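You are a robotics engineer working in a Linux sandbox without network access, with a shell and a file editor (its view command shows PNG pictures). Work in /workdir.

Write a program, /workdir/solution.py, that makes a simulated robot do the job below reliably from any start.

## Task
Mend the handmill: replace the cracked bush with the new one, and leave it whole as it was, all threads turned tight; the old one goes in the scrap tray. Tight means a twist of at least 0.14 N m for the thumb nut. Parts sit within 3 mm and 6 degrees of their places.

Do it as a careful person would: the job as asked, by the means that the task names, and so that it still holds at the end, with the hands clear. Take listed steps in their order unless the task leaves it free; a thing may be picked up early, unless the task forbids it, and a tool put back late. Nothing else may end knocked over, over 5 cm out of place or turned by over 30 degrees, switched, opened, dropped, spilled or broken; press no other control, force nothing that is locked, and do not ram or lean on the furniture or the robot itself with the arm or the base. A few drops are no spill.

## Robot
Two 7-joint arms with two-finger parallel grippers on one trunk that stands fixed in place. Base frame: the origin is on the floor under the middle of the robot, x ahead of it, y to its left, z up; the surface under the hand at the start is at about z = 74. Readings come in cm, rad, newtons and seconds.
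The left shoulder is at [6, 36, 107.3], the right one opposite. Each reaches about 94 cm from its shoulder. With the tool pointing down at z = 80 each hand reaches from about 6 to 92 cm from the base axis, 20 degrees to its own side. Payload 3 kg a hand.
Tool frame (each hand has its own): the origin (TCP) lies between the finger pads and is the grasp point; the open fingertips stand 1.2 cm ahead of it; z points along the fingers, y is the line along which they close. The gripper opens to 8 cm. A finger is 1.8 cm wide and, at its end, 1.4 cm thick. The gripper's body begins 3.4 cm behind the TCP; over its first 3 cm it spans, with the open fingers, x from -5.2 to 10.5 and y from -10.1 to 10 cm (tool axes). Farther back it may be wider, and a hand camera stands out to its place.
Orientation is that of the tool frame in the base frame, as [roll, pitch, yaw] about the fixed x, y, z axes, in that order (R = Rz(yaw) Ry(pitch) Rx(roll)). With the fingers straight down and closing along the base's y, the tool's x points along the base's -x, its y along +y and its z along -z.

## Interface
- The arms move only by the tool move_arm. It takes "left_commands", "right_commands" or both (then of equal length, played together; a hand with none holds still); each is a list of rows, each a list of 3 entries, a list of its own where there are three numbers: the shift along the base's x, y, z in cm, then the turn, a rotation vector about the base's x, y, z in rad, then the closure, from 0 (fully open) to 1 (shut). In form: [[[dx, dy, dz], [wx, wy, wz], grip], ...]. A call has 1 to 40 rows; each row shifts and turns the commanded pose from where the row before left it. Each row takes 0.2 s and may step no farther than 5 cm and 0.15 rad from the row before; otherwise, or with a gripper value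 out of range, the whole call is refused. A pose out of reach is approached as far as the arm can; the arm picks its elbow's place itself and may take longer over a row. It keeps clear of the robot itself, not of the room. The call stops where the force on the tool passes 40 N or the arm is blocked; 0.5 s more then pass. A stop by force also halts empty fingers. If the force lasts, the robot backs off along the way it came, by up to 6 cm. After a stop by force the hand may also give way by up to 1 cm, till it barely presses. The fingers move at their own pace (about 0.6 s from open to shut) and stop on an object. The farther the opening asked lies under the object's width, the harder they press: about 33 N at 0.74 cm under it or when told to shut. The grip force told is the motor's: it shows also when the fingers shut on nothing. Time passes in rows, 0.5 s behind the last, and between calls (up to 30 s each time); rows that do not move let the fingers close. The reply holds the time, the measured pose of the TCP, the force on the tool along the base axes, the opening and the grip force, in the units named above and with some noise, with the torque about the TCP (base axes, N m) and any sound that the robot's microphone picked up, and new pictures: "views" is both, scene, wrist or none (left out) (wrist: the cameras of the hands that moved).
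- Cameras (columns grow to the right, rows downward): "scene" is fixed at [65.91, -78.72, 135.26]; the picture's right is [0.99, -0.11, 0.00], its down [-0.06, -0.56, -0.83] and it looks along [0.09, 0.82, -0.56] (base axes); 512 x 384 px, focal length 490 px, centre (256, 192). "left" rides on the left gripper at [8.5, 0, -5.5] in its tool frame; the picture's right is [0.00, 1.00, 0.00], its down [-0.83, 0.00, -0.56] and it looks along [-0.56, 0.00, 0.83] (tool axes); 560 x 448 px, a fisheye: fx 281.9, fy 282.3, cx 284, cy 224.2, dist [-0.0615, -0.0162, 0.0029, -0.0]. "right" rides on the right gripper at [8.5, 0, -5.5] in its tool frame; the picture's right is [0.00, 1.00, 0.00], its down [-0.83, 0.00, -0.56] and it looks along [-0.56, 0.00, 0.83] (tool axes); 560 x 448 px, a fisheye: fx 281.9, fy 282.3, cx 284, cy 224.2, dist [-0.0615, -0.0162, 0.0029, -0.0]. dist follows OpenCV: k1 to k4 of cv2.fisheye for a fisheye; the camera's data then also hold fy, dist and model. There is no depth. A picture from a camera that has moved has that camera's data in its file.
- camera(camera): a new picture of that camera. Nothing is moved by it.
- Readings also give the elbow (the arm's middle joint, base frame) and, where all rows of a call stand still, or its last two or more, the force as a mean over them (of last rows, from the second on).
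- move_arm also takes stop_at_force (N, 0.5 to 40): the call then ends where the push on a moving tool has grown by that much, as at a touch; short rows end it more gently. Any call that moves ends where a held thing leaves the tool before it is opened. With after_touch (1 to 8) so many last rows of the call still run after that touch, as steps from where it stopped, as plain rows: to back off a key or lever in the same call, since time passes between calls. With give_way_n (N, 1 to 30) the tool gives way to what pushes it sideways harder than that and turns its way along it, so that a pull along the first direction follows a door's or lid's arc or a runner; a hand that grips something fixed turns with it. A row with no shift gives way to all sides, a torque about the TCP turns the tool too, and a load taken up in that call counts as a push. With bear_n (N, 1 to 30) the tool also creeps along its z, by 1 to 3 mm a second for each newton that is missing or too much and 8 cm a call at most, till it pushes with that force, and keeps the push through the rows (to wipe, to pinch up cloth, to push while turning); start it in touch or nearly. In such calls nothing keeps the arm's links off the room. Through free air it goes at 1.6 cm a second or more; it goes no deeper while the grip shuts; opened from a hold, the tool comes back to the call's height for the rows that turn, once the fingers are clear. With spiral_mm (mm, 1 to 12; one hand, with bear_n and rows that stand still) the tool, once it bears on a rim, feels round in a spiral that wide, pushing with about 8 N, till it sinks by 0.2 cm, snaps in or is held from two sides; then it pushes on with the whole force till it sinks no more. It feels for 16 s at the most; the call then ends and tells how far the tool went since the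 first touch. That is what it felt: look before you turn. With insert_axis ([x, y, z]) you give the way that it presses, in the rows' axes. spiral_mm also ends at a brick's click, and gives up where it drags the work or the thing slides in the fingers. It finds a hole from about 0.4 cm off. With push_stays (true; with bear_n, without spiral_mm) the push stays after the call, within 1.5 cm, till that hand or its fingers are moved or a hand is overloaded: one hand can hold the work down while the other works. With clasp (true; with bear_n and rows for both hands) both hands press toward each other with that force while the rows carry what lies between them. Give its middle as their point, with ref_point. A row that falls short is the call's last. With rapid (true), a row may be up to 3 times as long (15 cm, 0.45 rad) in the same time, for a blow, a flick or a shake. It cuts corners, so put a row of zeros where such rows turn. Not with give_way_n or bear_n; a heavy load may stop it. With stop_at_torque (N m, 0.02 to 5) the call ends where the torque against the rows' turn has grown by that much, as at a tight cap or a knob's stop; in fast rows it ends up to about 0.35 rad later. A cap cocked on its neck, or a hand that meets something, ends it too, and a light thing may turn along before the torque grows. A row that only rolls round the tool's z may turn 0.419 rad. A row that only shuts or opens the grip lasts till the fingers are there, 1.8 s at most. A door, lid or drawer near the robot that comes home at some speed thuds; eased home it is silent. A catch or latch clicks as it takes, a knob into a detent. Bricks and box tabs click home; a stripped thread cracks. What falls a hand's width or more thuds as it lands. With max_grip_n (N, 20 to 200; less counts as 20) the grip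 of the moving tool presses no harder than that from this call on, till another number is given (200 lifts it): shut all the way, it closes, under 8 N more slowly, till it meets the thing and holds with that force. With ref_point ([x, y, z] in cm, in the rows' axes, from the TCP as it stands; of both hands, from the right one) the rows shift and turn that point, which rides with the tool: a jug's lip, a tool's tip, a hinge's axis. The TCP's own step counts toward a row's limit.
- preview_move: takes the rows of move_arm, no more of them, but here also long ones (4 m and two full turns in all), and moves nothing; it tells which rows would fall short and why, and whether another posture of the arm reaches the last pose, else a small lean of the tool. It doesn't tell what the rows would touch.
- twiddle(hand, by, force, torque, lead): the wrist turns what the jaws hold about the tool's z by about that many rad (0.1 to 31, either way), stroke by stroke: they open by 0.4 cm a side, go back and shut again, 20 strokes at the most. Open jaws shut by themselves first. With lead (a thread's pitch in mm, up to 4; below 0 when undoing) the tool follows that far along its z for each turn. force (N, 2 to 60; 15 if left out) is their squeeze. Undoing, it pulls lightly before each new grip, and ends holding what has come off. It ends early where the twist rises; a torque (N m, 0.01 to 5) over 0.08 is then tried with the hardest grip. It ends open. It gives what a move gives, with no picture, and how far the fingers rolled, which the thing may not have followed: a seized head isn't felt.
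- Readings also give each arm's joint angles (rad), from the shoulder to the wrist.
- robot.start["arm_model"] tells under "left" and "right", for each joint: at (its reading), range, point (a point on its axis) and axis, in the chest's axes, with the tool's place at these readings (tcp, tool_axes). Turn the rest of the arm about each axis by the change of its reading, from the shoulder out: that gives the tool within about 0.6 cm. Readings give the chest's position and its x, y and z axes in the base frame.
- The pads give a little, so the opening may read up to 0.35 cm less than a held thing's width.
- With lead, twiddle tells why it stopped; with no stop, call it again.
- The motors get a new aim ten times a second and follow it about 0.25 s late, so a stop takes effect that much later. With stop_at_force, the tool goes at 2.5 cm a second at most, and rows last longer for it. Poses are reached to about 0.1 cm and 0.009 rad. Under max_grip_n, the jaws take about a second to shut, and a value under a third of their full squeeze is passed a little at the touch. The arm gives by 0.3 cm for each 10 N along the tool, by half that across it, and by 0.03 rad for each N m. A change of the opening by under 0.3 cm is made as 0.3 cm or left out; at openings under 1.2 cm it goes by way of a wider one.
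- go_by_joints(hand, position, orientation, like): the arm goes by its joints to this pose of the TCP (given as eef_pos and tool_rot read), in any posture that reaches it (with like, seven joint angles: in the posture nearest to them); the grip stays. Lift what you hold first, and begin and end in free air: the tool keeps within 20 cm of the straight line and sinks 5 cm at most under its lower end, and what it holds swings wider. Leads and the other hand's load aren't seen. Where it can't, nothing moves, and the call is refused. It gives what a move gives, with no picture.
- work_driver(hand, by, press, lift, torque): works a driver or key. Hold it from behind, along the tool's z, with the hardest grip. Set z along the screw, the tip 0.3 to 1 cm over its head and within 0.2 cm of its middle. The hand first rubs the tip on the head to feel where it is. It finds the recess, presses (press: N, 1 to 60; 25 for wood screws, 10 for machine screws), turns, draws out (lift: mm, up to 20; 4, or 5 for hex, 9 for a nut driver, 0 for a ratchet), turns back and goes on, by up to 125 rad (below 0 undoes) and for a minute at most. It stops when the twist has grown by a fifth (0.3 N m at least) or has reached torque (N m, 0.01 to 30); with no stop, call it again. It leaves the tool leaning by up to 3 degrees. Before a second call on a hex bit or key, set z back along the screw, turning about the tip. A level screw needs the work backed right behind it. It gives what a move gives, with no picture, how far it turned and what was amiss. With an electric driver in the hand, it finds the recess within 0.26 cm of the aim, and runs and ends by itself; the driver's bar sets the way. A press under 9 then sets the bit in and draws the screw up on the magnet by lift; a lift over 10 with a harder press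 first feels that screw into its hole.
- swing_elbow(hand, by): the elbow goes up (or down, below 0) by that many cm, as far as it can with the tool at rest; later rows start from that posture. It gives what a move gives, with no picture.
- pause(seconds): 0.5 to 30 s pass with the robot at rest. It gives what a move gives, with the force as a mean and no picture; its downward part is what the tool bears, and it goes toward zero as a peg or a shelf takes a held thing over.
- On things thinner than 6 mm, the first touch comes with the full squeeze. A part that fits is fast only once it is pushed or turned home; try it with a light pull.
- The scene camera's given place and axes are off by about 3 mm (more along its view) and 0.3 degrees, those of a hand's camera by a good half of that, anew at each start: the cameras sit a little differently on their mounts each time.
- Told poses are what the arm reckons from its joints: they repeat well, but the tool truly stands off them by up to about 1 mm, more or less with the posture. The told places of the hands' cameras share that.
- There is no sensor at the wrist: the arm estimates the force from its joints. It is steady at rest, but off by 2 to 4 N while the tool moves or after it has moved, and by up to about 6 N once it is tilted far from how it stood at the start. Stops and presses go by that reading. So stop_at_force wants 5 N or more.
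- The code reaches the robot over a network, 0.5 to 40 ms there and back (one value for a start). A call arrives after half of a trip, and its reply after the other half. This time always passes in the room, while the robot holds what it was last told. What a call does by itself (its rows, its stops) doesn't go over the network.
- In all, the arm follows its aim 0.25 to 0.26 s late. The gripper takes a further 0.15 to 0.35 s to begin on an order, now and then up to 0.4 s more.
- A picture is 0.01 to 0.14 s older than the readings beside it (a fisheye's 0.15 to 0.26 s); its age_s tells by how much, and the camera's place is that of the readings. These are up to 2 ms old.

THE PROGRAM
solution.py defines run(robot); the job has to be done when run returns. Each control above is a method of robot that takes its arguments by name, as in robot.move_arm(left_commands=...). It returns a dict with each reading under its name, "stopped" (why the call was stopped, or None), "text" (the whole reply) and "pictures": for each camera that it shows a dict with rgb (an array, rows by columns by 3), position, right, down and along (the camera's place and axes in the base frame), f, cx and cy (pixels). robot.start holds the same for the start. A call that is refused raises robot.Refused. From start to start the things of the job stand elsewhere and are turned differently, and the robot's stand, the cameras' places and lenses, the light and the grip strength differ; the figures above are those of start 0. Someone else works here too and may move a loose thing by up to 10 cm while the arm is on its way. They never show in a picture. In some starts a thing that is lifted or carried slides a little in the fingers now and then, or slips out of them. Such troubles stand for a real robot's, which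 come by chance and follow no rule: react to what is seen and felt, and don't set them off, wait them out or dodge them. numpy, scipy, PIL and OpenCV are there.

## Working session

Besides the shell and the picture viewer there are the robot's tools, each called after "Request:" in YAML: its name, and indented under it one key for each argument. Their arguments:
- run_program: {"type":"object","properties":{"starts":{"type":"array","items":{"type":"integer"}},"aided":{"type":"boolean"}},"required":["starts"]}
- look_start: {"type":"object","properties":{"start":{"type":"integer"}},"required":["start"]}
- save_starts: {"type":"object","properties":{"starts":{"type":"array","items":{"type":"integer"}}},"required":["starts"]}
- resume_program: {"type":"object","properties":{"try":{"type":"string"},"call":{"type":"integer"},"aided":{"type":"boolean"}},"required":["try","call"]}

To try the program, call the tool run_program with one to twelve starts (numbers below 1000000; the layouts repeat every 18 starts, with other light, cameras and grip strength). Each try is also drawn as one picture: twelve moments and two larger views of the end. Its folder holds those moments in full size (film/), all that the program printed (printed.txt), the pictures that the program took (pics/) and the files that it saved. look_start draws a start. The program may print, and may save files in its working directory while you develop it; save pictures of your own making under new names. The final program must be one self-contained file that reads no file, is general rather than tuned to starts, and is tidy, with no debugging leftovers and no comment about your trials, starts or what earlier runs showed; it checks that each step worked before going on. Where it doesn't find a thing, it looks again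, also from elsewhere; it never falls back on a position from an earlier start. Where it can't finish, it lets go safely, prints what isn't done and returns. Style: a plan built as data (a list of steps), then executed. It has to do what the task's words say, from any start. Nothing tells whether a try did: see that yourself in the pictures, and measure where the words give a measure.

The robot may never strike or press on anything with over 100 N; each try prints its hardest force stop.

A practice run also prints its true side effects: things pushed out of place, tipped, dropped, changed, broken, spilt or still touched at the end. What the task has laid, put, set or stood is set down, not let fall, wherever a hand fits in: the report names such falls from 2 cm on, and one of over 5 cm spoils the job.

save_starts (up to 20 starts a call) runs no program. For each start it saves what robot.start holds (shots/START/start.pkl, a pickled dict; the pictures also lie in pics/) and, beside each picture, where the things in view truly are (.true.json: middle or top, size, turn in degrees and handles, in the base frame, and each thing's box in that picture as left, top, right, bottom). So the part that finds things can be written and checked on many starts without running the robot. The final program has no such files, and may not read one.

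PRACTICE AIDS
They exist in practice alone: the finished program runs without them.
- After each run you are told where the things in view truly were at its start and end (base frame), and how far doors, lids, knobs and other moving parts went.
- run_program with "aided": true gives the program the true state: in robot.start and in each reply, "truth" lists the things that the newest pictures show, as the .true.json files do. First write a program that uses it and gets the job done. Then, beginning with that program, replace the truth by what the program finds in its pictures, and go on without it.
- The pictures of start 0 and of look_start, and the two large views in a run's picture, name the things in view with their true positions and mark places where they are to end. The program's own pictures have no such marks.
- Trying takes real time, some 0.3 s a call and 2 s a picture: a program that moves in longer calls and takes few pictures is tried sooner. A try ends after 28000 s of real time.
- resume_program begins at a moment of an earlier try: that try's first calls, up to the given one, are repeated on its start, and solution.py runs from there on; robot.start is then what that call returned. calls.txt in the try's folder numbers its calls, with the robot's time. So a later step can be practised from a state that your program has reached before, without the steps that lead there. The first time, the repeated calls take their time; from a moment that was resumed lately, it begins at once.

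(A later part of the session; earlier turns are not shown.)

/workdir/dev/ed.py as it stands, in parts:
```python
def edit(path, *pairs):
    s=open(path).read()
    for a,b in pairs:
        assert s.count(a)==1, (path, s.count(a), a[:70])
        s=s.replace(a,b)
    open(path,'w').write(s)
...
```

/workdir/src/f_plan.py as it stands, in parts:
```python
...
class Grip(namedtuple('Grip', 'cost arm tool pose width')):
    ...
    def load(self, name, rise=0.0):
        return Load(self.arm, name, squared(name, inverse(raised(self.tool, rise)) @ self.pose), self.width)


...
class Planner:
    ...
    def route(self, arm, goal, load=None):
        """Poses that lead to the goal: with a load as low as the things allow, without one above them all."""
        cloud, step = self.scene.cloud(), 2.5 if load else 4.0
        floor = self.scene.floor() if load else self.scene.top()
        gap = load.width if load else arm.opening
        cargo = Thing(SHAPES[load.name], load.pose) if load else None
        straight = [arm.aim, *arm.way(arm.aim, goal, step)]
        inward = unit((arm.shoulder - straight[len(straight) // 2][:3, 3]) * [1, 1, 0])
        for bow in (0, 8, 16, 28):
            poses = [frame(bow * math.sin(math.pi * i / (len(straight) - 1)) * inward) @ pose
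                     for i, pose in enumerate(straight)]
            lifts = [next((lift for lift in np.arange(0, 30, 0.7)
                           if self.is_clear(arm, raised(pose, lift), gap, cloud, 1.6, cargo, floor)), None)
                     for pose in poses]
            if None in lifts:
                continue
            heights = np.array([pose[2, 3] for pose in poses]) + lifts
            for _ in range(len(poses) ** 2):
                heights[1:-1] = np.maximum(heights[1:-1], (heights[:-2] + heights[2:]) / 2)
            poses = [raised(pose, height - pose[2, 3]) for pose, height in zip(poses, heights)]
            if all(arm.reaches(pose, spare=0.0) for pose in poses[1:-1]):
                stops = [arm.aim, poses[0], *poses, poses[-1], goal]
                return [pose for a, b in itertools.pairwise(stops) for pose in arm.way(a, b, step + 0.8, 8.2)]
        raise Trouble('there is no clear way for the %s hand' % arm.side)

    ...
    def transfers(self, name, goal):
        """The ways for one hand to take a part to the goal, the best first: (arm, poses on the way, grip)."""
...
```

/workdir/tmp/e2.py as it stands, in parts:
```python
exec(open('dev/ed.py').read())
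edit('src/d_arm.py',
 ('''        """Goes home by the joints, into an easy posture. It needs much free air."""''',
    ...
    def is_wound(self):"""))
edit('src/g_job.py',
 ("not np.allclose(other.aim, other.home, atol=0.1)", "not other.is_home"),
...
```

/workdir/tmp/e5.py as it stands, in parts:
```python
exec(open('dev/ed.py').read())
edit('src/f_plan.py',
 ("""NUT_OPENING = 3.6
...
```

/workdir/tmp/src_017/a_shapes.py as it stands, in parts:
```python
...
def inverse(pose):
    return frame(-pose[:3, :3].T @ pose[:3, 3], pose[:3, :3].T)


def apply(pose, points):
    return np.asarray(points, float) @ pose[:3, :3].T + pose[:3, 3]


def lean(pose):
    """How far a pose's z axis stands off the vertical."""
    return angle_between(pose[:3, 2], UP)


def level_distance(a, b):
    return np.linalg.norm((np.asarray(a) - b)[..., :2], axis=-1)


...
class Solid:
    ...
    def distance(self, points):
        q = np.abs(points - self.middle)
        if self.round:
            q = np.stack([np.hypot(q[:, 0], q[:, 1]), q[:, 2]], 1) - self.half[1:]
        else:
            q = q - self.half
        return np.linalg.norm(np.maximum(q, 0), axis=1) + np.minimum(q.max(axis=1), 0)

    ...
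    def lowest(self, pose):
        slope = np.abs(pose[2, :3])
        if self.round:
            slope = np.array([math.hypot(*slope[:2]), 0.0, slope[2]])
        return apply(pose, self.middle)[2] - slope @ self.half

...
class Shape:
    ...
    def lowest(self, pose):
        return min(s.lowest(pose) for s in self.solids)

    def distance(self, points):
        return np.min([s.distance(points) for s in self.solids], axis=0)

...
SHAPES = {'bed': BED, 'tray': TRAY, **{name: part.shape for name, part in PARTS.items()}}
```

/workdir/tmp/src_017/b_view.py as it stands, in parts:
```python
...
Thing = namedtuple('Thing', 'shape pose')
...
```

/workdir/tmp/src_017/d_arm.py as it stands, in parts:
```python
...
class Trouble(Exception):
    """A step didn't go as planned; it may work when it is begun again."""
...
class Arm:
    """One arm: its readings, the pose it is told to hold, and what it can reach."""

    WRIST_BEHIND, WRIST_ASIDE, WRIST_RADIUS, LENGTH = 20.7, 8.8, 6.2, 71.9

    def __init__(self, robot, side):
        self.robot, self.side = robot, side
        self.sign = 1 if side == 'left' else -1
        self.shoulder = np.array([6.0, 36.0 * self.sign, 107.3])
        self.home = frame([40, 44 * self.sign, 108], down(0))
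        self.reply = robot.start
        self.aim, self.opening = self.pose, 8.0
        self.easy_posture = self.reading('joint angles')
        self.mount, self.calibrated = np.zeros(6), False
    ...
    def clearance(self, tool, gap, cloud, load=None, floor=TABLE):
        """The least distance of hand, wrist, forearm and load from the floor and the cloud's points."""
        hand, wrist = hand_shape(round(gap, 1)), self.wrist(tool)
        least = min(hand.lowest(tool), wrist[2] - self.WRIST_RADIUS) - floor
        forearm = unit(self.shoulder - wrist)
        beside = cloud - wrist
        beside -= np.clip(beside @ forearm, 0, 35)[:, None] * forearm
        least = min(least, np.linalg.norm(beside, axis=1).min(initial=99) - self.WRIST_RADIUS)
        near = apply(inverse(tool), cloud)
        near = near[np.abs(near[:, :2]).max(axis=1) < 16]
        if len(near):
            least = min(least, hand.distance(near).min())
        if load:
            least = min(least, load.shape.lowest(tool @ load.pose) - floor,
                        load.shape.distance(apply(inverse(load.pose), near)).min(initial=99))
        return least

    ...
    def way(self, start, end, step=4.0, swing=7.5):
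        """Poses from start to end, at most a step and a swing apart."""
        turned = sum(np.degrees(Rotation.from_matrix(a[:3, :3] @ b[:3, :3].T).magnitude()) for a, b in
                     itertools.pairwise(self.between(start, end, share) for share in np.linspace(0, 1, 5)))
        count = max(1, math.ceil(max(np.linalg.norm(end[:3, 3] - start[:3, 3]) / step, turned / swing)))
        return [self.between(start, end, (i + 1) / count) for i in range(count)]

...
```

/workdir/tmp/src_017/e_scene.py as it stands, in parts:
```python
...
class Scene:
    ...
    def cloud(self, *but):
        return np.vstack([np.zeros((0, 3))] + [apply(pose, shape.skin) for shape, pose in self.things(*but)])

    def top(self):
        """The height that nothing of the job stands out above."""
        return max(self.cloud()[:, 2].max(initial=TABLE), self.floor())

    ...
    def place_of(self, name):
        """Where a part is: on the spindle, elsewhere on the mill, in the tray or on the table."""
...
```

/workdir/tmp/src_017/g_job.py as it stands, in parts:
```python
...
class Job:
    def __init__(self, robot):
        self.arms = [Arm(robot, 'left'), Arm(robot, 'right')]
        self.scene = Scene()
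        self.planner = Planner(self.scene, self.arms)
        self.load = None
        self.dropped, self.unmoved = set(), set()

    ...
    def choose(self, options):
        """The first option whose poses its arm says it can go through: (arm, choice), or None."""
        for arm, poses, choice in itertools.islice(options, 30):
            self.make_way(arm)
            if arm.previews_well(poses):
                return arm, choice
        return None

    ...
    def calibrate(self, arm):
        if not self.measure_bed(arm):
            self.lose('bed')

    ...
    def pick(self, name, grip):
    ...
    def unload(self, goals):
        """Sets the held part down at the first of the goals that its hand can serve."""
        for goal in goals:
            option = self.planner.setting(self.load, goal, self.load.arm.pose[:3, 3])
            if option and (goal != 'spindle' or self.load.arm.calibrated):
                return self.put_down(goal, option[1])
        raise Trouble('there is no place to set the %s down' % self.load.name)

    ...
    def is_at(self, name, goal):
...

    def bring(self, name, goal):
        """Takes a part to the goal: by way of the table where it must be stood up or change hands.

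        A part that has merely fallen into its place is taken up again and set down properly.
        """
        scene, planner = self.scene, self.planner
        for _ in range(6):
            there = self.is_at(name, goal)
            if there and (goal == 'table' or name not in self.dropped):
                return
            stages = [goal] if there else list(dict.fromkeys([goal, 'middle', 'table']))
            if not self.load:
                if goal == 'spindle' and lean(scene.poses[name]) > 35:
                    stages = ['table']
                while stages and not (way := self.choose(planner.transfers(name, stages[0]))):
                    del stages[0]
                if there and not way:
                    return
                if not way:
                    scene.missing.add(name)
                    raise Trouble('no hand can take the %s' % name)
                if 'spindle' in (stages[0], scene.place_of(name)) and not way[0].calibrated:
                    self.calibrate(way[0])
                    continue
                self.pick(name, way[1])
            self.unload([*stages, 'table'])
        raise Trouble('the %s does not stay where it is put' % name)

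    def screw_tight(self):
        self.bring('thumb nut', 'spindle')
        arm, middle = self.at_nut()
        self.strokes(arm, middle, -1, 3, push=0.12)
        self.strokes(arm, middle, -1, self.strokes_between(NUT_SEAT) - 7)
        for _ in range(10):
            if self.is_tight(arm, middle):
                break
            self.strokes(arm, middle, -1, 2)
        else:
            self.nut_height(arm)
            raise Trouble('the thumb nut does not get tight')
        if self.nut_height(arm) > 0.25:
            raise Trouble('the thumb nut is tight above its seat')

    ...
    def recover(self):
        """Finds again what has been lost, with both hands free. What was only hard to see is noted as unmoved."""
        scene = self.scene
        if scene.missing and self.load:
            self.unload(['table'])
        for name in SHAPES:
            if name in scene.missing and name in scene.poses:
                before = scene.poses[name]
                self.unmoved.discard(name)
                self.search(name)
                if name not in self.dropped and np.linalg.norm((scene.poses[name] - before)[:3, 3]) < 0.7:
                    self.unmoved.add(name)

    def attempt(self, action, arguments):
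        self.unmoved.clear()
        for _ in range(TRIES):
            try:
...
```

```bash
cd /workdir && cat > tmp/e6.py <<'E'
exec(open('dev/ed.py').read())
edit('src/d_arm.py',
 ('''        """The least distance of hand, wrist, forearm and load from the floor and the cloud's points."""''',
  '''        """The least distance of hand, wrist and forearm from the floor and the cloud's points, or of the load."""'''),
 ("""            least = min(least, load.shape.lowest(tool @ load.pose) - floor,
                        load.shape.distance(apply(inverse(load.pose), near)).min(initial=99))
""", """            least = min(least, load.shape.lowest(tool @ load.pose) - floor - self.LOAD_SLIDE,
                        load.shape.distance(apply(inverse(load.pose), near)).min(initial=99) - self.LOAD_SLIDE)
"""),
 ("""20.7, 8.8, 6.2, 71.9
""", """20.7, 8.8, 6.2, 71.9
    LOAD_SLIDE = 0.5
"""))
edit('src/f_plan.py',
 ("""        cloud, step = self.scene.cloud(), 2.5 if load else 4.0
        floor = self.scene.floor() if load else self.scene.top()
        gap = load.width if load else arm.opening
        cargo = Thing(SHAPES[load.name], load.pose) if load else None
""", """        cloud = self.scene.cloud()
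        if load:
            step, margin, floor, gap, cargo = 2.5, 1.1, self.scene.floor(), load.width, Thing(SHAPES[load.name], load.pose)
        else:
            step, margin, floor, gap, cargo = 4.0, 1.6, self.scene.top(), arm.opening, None
"""),
 ("gap, cloud, 1.6, cargo, floor)", "gap, cloud, margin, cargo, floor)"))
s=open('src/g_job.py').read().replace('self.dropped','self.astray')
a=s.index("    def bring(self"); b=s.index("    def screw_tight")
s=s[:a]+'''    def bring(self, name, goal):
        """Takes a part to the goal: by way of the table where it must be stood up or change hands.

        A part that has merely fallen into its place is taken up again and set down properly.
        """
        scene = self.scene
        for _ in range(6):
            there = self.is_at(name, goal)
            if there and name not in self.astray:
                return
            stages = [goal] if there else list(dict.fromkeys([goal, 'middle', 'table']))
            if not self.load:
                if goal == 'spindle' and lean(scene.poses[name]) > 35:
                    stages = ['table']
                while stages and not (way := self.choose(self.planner.transfers(name, stages[0]))):
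                    del stages[0]
                if not way:
                    return None if there else self.out_of_reach(name)
                if 'spindle' in (stages[0], scene.place_of(name)) and not way[0].calibrated:
                    self.calibrate(way[0])
                    continue
                self.pick(name, way[1])
            self.unload([*stages, 'table'])
        raise Trouble('the %s does not stay where it is put' % name)

    def out_of_reach(self, name):
        """Gives up on a part for now. If the runner may be in the way, plans to lift that off for a while."""
        scene, stack = self.scene, self.scene.stack()
        beside = level_distance(scene.poses[name][:3, 3], scene.poses['bed'][:3, 3]) < 15
        if beside and 'runner' in stack and name not in stack and not self.detour:
            self.astray.add(name)
            self.detour = [('runner', 'table'), (name, 'table')] + [('runner', 'spindle')] * ('new bush' in stack)
        scene.missing.add(name)
        raise Trouble('no hand can take the %s' % name)

'''+s[b:]
open('src/g_job.py','w').write(s)
edit('src/g_job.py',
 ("""        self.astray, self.unmoved = set(), set()
""", """        self.astray, self.unmoved, self.detour = set(), set(), []
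"""),
 ("""                    self.unmoved.add(name)
""", """                    self.unmoved.add(name)
        while self.detour:
            self.bring(*self.detour[0])
            del self.detour[0]
"""))
E
python3 tmp/e6.py && ./build.sh dev && cat dev/drops.py && export OMP_NUM_THREADS=1 OPENBLAS_NUM_THREADS=1 && (python3 tmp/p1.py 18 19 20 21 23 24 > tmp/o1 & python3 tmp/p1.py 27 28 32 33 34 35 > tmp/o2; wait; cat tmp/o1 tmp/o2 | cut -c1-190)
```

```text
1830 solution.py


# ---- practice only: lets parts go at random moments to exercise the recovery
_DROPS = dict(rate={'thumb nut': 0.035, 'runner': 0.015, 'cracked bush': 0.03, 'new bush': 0.03}, most={'thumb nut': 3, 'runner': 2, 'cracked bush': 2, 'new bush': 2})
_follow = Arm.follow
def _follow2(s, poses, openings=None, **o):
    job = _J[0]; load = job.load
    if 'rng' not in _DROPS: _DROPS['rng'] = np.random.default_rng(int(np.asarray(s.robot.start['pictures']['scene']['rgb']).sum()) + _DROPS.get('seed', 0))
    if load and load.arm is s and not openings and s.opening == 0 and _DROPS['most'][load.name] > 0 and not o and len(poses) > 4:
        hits = np.flatnonzero(_DROPS['rng'].random(len(poses)) < 1.6 * _DROPS['rate'][load.name])
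        if len(hits):
            k = hits[0]; _DROPS['most'][load.name] -= 1
            part = (list(poses) + [poses[-1]] * 4)[:k + 4]
            _follow(s, part, [0.0] * k + [load.width + 0.9] * 4)
            _follow(s, [raised(s.aim, 1.5), raised(s.aim, 3.0), raised(s.aim, 4.5)], [load.width + 0.9] * 3); s.set_fingers(0.0)
            at = part[min(k + 2, len(part) - 1)] @ load.pose
            log('INJECTED drop', load.name, at[:3, 3], 'off axis %.1f' % level_distance(at[:3, 3], job.scene.poses['bed'][:3, 3]))
            return 'the held thing left the tool'
    return _follow(s, poses, openings, **o)
Arm.follow = _follow2
18 bed [ 78.9 -14.7] yaw 114.0 bush [ 72.4 -31.6] tray [89.  16.6]
   wrench right [ 78.9  -14.7   86.25] yaw 114 slant 0 0.3s
   thumb nut->table right [ 78.9  -14.7   85.45] yaw -30 slant 0 | end [66.  3.] lean 0  yaw 33 slant 0 rows 17 15 top 93  t 0.6+0.4
   runner->table right [ 77.19 -10.86  87.2 ] yaw 24 slant 0 | end [ 60. -15.] lean 0  yaw 21 slant 0 rows 12 13 top 96  t 0.5+0.4
   cracked bush->tray left [ 78.9 -14.7  82.2] yaw 150 slant 36 | end [89.  16.6] lean 0  yaw -148 slant 36 rows 33 18 top 90  t 7.8+0.2
   new bush->spindle right [ 72.4 -31.6  77.2] yaw 6 slant 0 | end [ 78.9 -14.7] lean 0  yaw 16 slant 0 rows 16 13 top 90  t 1.1+0.1
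   runner->spindle right [ 58.48 -11.09  82.2 ] yaw 21 slant 0 | end [ 78.9 -14.7] lean 0  yaw 24 slant 0 rows 10 14 top 96  t 0.5+0.2
   thumb nut->spindle right [66.    3.   75.55] yaw 33 slant 0 | end [ 78.9 -14.7] lean 0  yaw -29 slant 0 rows 12 16 top 93  t 1.4+0.4
19 bed [ 81.  -11.9] yaw 62.0 bush [ 58.2 -12.3] tray [70.2  7. ]
   wrench right [ 81.   -11.9   86.25] yaw 62 slant 0 0.2s
   thumb nut->table right [ 81.   -11.9   85.65] yaw 30 slant 0 | end [ 64. -27.] lean 0  yaw 9 slant 0 rows 18 14 top 89  t 0.6+0.2
   runner->table right [82.97 -8.19 87.2 ] yaw -13 slant 8cd | end [ 78. -39.] lean 0  yaw -2 slant 8cd rows 14 16 top 96  t 0.5+0.6
   cracked bush->tray right [ 81.  -11.9  82.2] yaw 15 slant 0 | end [70.2  7. ] lean 0  yaw 34 slant 0 rows 10 14 top 90  t 0.5+0.2
   new bush->spindle right [ 58.2 -12.3  77.2] yaw 17 slant 0 | end [ 81.  -11.9] lean 0  yaw 18 slant 0 rows 11 15 top 91  t 1.4+0.2
   runner->spindle right [ 79.25 -34.99  82.2 ] yaw -2 slant 8cd | end [ 81.  -11.9] lean 0  yaw -13 slant 8cd rows 10 17 top 96  t 0.9+0.1
   thumb nut->spindle right [ 64.   -27.    75.55] yaw 9 slant 0 | end [ 81.  -11.9] lean 0  yaw 33 slant 0 rows 14 16 top 93  t 1.0+0.4
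20 bed [ 70.1 -18.6] yaw 32.0 bush [ 88.5 -11.3] tray [67.6  9.2]
   wrench right [ 70.1  -18.6   86.25] yaw 32 slant 0 0.1s
   thumb nut->table right [ 70.1  -18.6   85.65] yaw 15 slant 0 | end [ 72. -41.] lean 0  yaw -4 slant 0 rows 15 14 top 89  t 0.7+0.2
   runner->table right [ 73.66 -16.37  87.2 ] yaw -58 slant 0 | end [ 56. -41.] lean 0  yaw -6 slant 0 rows 14 16 top 96  t 0.5+0.5
   cracked bush->tray right [ 70.1 -18.6  82.2] yaw 15 slant 0 | end [67.6  9.2] lean 0  yaw 36 slant 0 rows 10 16 top 90  t 0.6+0.1
   new bush->spindle right [ 88.5 -11.3  77.2] yaw -175 slant 28 | end [ 70.1 -18.6] lean 0  yaw 15 slant 28 rows 26 27 top 91  t 0.8+0.9
   runner->spindle right [ 56.42 -36.82  82.2 ] yaw -6 slant 0 | end [ 70.1 -18.6] lean 0  yaw -58 slant 0 rows 10 16 top 96  t 0.4+0.1
   thumb nut->spindle right [ 72.   -41.    75.55] yaw -4 slant 0 | end [ 70.1 -18.6] lean 0  yaw 15 slant 0 rows 14 16 top 93  t 0.9+0.4
21 bed [80.  -6.7] yaw 113.0 bush [ 79.9 -29.2] tray [86.1 17.4]
   wrench right [80.   -6.7  86.25] yaw 113 slant 0 0.3s
   thumb nut->table right [80.   -6.7  85.45] yaw -30 slant 0 | end [ 58. -11.] lean 0  yaw 26 slant 0 rows 19 15 top 93  t 0.6+0.4
   runner->table right [78.36 -2.83 87.2 ] yaw 23 slant 0 | end [60. 11.] lean 0  yaw 41 slant 0 rows 13 16 top 96  t 0.7+0.4
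   cracked bush->tray left [80.  -6.7 82.2] yaw -30 slant 20cd | end [86.1 17.4] lean 0  yaw -13 slant 20cd rows 21 15 top 90  t 3.3+0.1
   new bush->spindle right [ 79.9 -29.2  77.2] yaw 10 slant 0 | end [80.  -6.7] lean 0  yaw 22 slant 0 rows 18 15 top 91  t 0.7+0.1
   runner->spindle right [57.24 14.17 82.2 ] yaw 41 slant 0 | end [80.  -6.7] lean 0  yaw 23 slant 0 rows 12 17 top 96  t 0.6+0.1
   thumb nut->spindle right [ 58.   -11.    75.55] yaw 26 slant 0 | end [80.  -6.7] lean 0  yaw -38 slant 0 rows 13 16 top 93  t 1.7+0.4
23 bed [64.3  5.1] yaw 54.0 bush [80.7  4.8] tray [78.  24.3]
   wrench left [64.3   5.1  86.25] yaw 49 slant 0 0.2s
   thumb nut->table left [64.3   5.1  85.45] yaw -90 slant 0 | end [62. 35.] lean 0  yaw -1 slant 0 rows 17 18 top 93  t 0.8+0.4
   runner->table left [66.77  8.5  87.2 ] yaw -36 slant 0 | end [ 62. -15.] lean 0  yaw -42 slant 0 rows 14 14 top 96  t 0.7+0.4
   cracked bush->tray left [64.3  5.1 82.2] yaw -30 slant 0 | end [78.  24.3] lean 0  yaw -9 slant 0 rows 9 14 top 90  t 0.7+0.1
   new bush->spindle left [80.7  4.8 77.2] yaw -28 slant 8cd | end [64.3  5.1] lean 0  yaw -28 slant 8cd rows 10 13 top 90  t 1.0+0.3
   runner->spindle left [ 64.83 -11.89  82.2 ] yaw -42 slant 0 | end [64.3  5.1] lean 0  yaw -36 slant 0 rows 9 14 top 96  t 0.7+0.3
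   thumb nut->spindle left [62.   35.   75.55] yaw -1 slant 0 | end [64.3  5.1] lean 0  yaw 17 slant 0 rows 14 18 top 93  t 1.3+0.4
24 bed [71.3 -0.1] yaw 43.0 bush [ 74.1 -19. ] tray [68.9 23.5]
   wrench right [71.3  -0.1  86.25] yaw 43 slant 0 0.2s
   thumb nut->table right [71.3  -0.1  85.65] yaw 30 slant 0 | end [ 58. -19.] lean 0  yaw 18 slant 0 rows 19 14 top 89  t 0.7+0.2
   runner->table right [74.37  2.76 87.2 ] yaw -47 slant 0 | end [48. 13.] lean 0  yaw 49 slant 0 rows 15 19 top 96  t 0.6+0.6
   cracked bush->tray left [71.3 -0.1 82.2] yaw -30 slant 0 | end [68.9 23.5] lean 0  yaw -11 slant 0 rows 19 14 top 90  t 1.9+0.1
   new bush->spindle right [ 74.1 -19.   77.2] yaw 16 slant 0 | end [71.3 -0.1] lean 0  yaw 29 slant 0 rows 18 14 top 90  t 1.0+0.1
   runner->spindle right [44.81 15.73 82.2 ] yaw 49 slant 0 | end [71.3 -0.1] lean 0  yaw -47 slant 0 rows 12 18 top 96  t 0.5+0.2
   thumb nut->spindle right [ 58.   -19.    75.55] yaw 18 slant 0 | end [71.3 -0.1] lean 0  yaw 29 slant 0 rows 15 16 top 93  t 1.8+0.5
27 bed [ 75.6 -11.3] yaw 39.0 bush [ 82.9 -28.3] tray [80.4 16.6]
   wrench right [ 75.6  -11.3   86.25] yaw 39 slant 0 0.2s
   thumb nut->table right [ 75.6  -11.3   85.65] yaw 15 slant 0 | end [ 62. -29.] lean 0  yaw 7 slant 0 rows 17 14 top 89  t 0.8+0.2
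   runner->table right [78.86 -8.66 87.2 ] yaw -51 slant 0 | end [60.  9.] lean 0  yaw 40 slant 0 rows 14 18 top 96  t 0.5+0.5
   cracked bush->tray left [ 75.6 -11.3  82.2] yaw -30 slant 16cd | end [80.4 16.6] lean 0  yaw -15 slant 16cd rows 22 16 top 90  t 5.3+0.2
   new bush->spindle right [ 82.9 -28.3  77.2] yaw 10 slant 4cd | end [ 75.6 -11.3] lean 0  yaw 20 slant 4cd rows 18 14 top 90  t 2.1+0.2
   runner->spindle right [57.31 12.23 82.2 ] yaw 40 slant 0 | end [ 75.6 -11.3] lean 0  yaw -51 slant 0 rows 12 18 top 96  t 0.6+0.3
   thumb nut->spindle right [ 62.   -29.    75.55] yaw 7 slant 0 | end [ 75.6 -11.3] lean 0  yaw 20 slant 0 rows 14 16 top 93  t 1.5+0.5
28 bed [67.8 -0.4] yaw 31.0 bush [87.4  7. ] tray [71.8 20.4]
   wrench right [67.8  -0.4  86.25] yaw 31 slant 0 0.2s
   thumb nut->table right [67.8  -0.4  85.65] yaw 30 slant 0 | end [ 68. -23.] lean 0  yaw 12 slant 0 rows 18 14 top 89  t 0.8+0.2
   runner->table right [71.4   1.76 87.2 ] yaw -59 slant 0 | end [ 82. -35.] lean 0  yaw 1 slant 0 rows 16 19 top 96  t 0.8+0.6
   cracked bush->tray left [67.8 -0.4 82.2] yaw -30 slant 0 | end [71.8 20.4] lean 0  yaw -13 slant 0 rows 18 13 top 90  t 1.7+0.1
   new bush->spindle left [87.4  7.  77.2] yaw 167 slant 28 | end [67.8 -0.4] lean 0  yaw -75 slant 28 rows 30 20 top 90  t 0.5+0.5
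   runner->spindle right [ 81.94 -30.8   82.2 ] yaw 1 slant 0 | end [67.8 -0.4] lean 0  yaw -59 slant 0 rows 17 19 top 96  t 0.3+0.1
   thumb nut->spindle right [ 68.   -23.    75.55] yaw 12 slant 0 | end [67.8 -0.4] lean 0  yaw 30 slant 0 rows 16 16 top 93  t 1.0+0.4
32 bed [75.9 -8.8] yaw 74.0 bush [ 85.8 -30.1] tray [69.3 19.9]
   wrench right [75.9  -8.8  86.25] yaw 74 slant 0 0.1s
   thumb nut->table right [75.9  -8.8  85.65] yaw 45 slant 0 | end [ 66. -29.] lean 0  yaw 7 slant 0 rows 18 14 top 89  t 0.8+0.2
   runner->table right [77.06 -4.76 87.2 ] yaw -16 slant 0 | end [56.  1.] lean 0  yaw 37 slant 0 rows 14 16 top 96  t 0.5+0.5
   cracked bush->tray right [75.9 -8.8 82.2] yaw 15 slant 12 | end [68.75 17.98] lean 0  yaw -124 slant 12 rows 11 34 top 91  t 2.3+0.2
   new bush->spindle right [ 85.8 -30.1  77.2] yaw 7 slant 4cd | end [75.9 -8.8] lean 0  yaw 21 slant 4cd rows 36 15 top 91  t 0.8+0.7
   runner->spindle right [53.5   4.38 82.2 ] yaw 37 slant 0 | end [75.9 -8.8] lean 0  yaw -16 slant 0 rows 11 16 top 96  t 0.4+0.2
   thumb nut->spindle right [ 66.   -29.    75.55] yaw 7 slant 0 | end [75.9 -8.8] lean 0  yaw 36 slant 0 rows 14 16 top 93  t 1.0+0.3
33 bed [ 82.9 -12.2] yaw 27.0 bush [ 60.  -13.4] tray [71.8 14.1]
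   wrench right [ 82.9  -12.2   86.25] yaw 27 slant 4cd 0.2s
   thumb nut->table right [ 82.9  -12.2   85.45] yaw 15 slant 4cd | end [ 68. -29.] lean 0  yaw 6 slant 4cd rows 18 14 top 89  t 0.5+0.2
   runner->table right [ 86.64 -10.29  87.2 ] yaw 147 slant 24 | end [ 78. -45.] lean 0  yaw -7 slant 24 rows 26 26 top 96  t 0.5+1.0
   cracked bush->tray right [ 82.9 -12.2  82.2] yaw 15 slant 8cd | end [71.97 12.11] lean 0  yaw 36 slant 8cd rows 14 16 top 90  t 0.6+0.1
   new bush->spindle right [ 60.  -13.4  77.2] yaw 30 slant 4cd | end [ 82.9 -12.2] lean 0  yaw 17 slant 4cd rows 13 15 top 91  t 1.9+0.3
   runner->spindle right [ 75.47 -48.35  82.2 ] yaw -7 slant 24 | end [ 82.9 -12.2] lean 0  yaw 147 slant 24 rows 14 25 top 96  t 2.5+0.2
   thumb nut->spindle right [ 68.   -29.    75.55] yaw 6 slant 4cd | end [ 82.9 -12.2] lean 0  yaw 17 slant 4cd rows 26 16 top 93  t 1.1+0.8
34 bed [76.4 -4. ] yaw 76.0 bush [ 91.6 -25.6] tray [64.8 16.1]
   wrench right [76.4  -4.   86.25] yaw 76 slant 0 0.3s
   thumb nut->table right [76.4  -4.   85.65] yaw 45 slant 0 | end [ 58. -17.] lean 0  yaw 20 slant 0 rows 19 14 top 89  t 1.1+0.3
   runner->table right [77.42  0.08 87.2 ] yaw -14 slant 4cd | end [ 72. -31.] lean 0  yaw 4 slant 4cd rows 14 17 top 96  t 0.7+0.6
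   cracked bush->tray right [76.4 -4.  82.2] yaw 30 slant 0 | end [64.8 16.1] lean 0  yaw 42 slant 0 rows 10 14 top 90  t 0.4+0.1
   new bush->spindle right [ 91.6 -25.6  77.2] yaw 166 slant 28 | end [76.4 -4. ] lean 0  yaw -66 slant 28 rows 22 35 top 91  t 0.9+1.0
   runner->spindle right [ 71.68 -26.81  82.2 ] yaw 4 slant 4cd | end [76.4 -4. ] lean 0  yaw -14 slant 4cd rows 15 17 top 96  t 0.6+0.2
   thumb nut->spindle right [ 58.   -17.    75.55] yaw 20 slant 0 | end [76.4 -4. ] lean 0  yaw 39 slant 0 rows 14 16 top 93  t 1.4+0.3
35 bed [ 68.4 -20.6] yaw 66.0 bush [ 57.4 -36.8] tray [77.5  7.8]
   wrench right [ 68.4  -20.6   86.25] yaw 66 slant 0 0.1s
   thumb nut->table right [ 68.4  -20.6   85.65] yaw 30 slant 0 | end [58. -1.] lean 0  yaw 34 slant 0 rows 15 15 top 93  t 0.7+0.4
   runner->table right [ 70.11 -16.76  87.2 ] yaw -24 slant 0 | end [ 70. -51.] lean 0  yaw -13 slant 0 rows 14 18 top 96  t 0.6+0.4
   cracked bush->tray right [ 68.4 -20.6  82.2] yaw 15 slant 12 | end [77.36  5.8 ] lean 0  yaw -135 slant 12 rows 11 33 top 90  t 2.4+0.2
   new bush->spindle right [ 57.4 -36.8  77.2] yaw 2 slant 0 | end [ 68.4 -20.6] lean 0  yaw 14 slant 0 rows 35 14 top 90  t 1.0+0.8
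   runner->spindle right [ 70.96 -46.91  82.2 ] yaw -13 slant 0 | end [ 68.4 -20.6] lean 0  yaw -24 slant 0 rows 11 18 top 96  t 0.4+0.2
   thumb nut->spindle right [58.   -1.   75.55] yaw 34 slant 0 | end [ 68.4 -20.6] lean 0  yaw 29 slant 0 rows 14 16 top 93  t 1.7+0.5
```

```bash
cd /workdir && ls && wc -l src/*.py && cat build.sh && ls runs | tail -15
```

```text
__pycache__
build.sh
dev
pics
runs
shots
solution.py
src
start0
tmp
  237 src/a_shapes.py
  146 src/b_view.py
  131 src/c_find.py
  176 src/d_arm.py
  213 src/e_scene.py
  251 src/f_plan.py
  596 src/g_job.py
 1750 total
#!/bin/bash
# build.sh [dev [scenario files]]
cd /workdir
if [ "$1" = dev ]; then shift; cat src/*.py dev/harness.py "$@" > solution.py; else cat src/*.py > solution.py; fi
python3 -m py_compile solution.py && wc -l solution.py
016_start123
016_start124
016_start125
017_start113
017_start114
017_start116
017_start117
017_start118
017_start119
017_start124
017_start126
017_start129
017_start133
017_start141
017_start142
```

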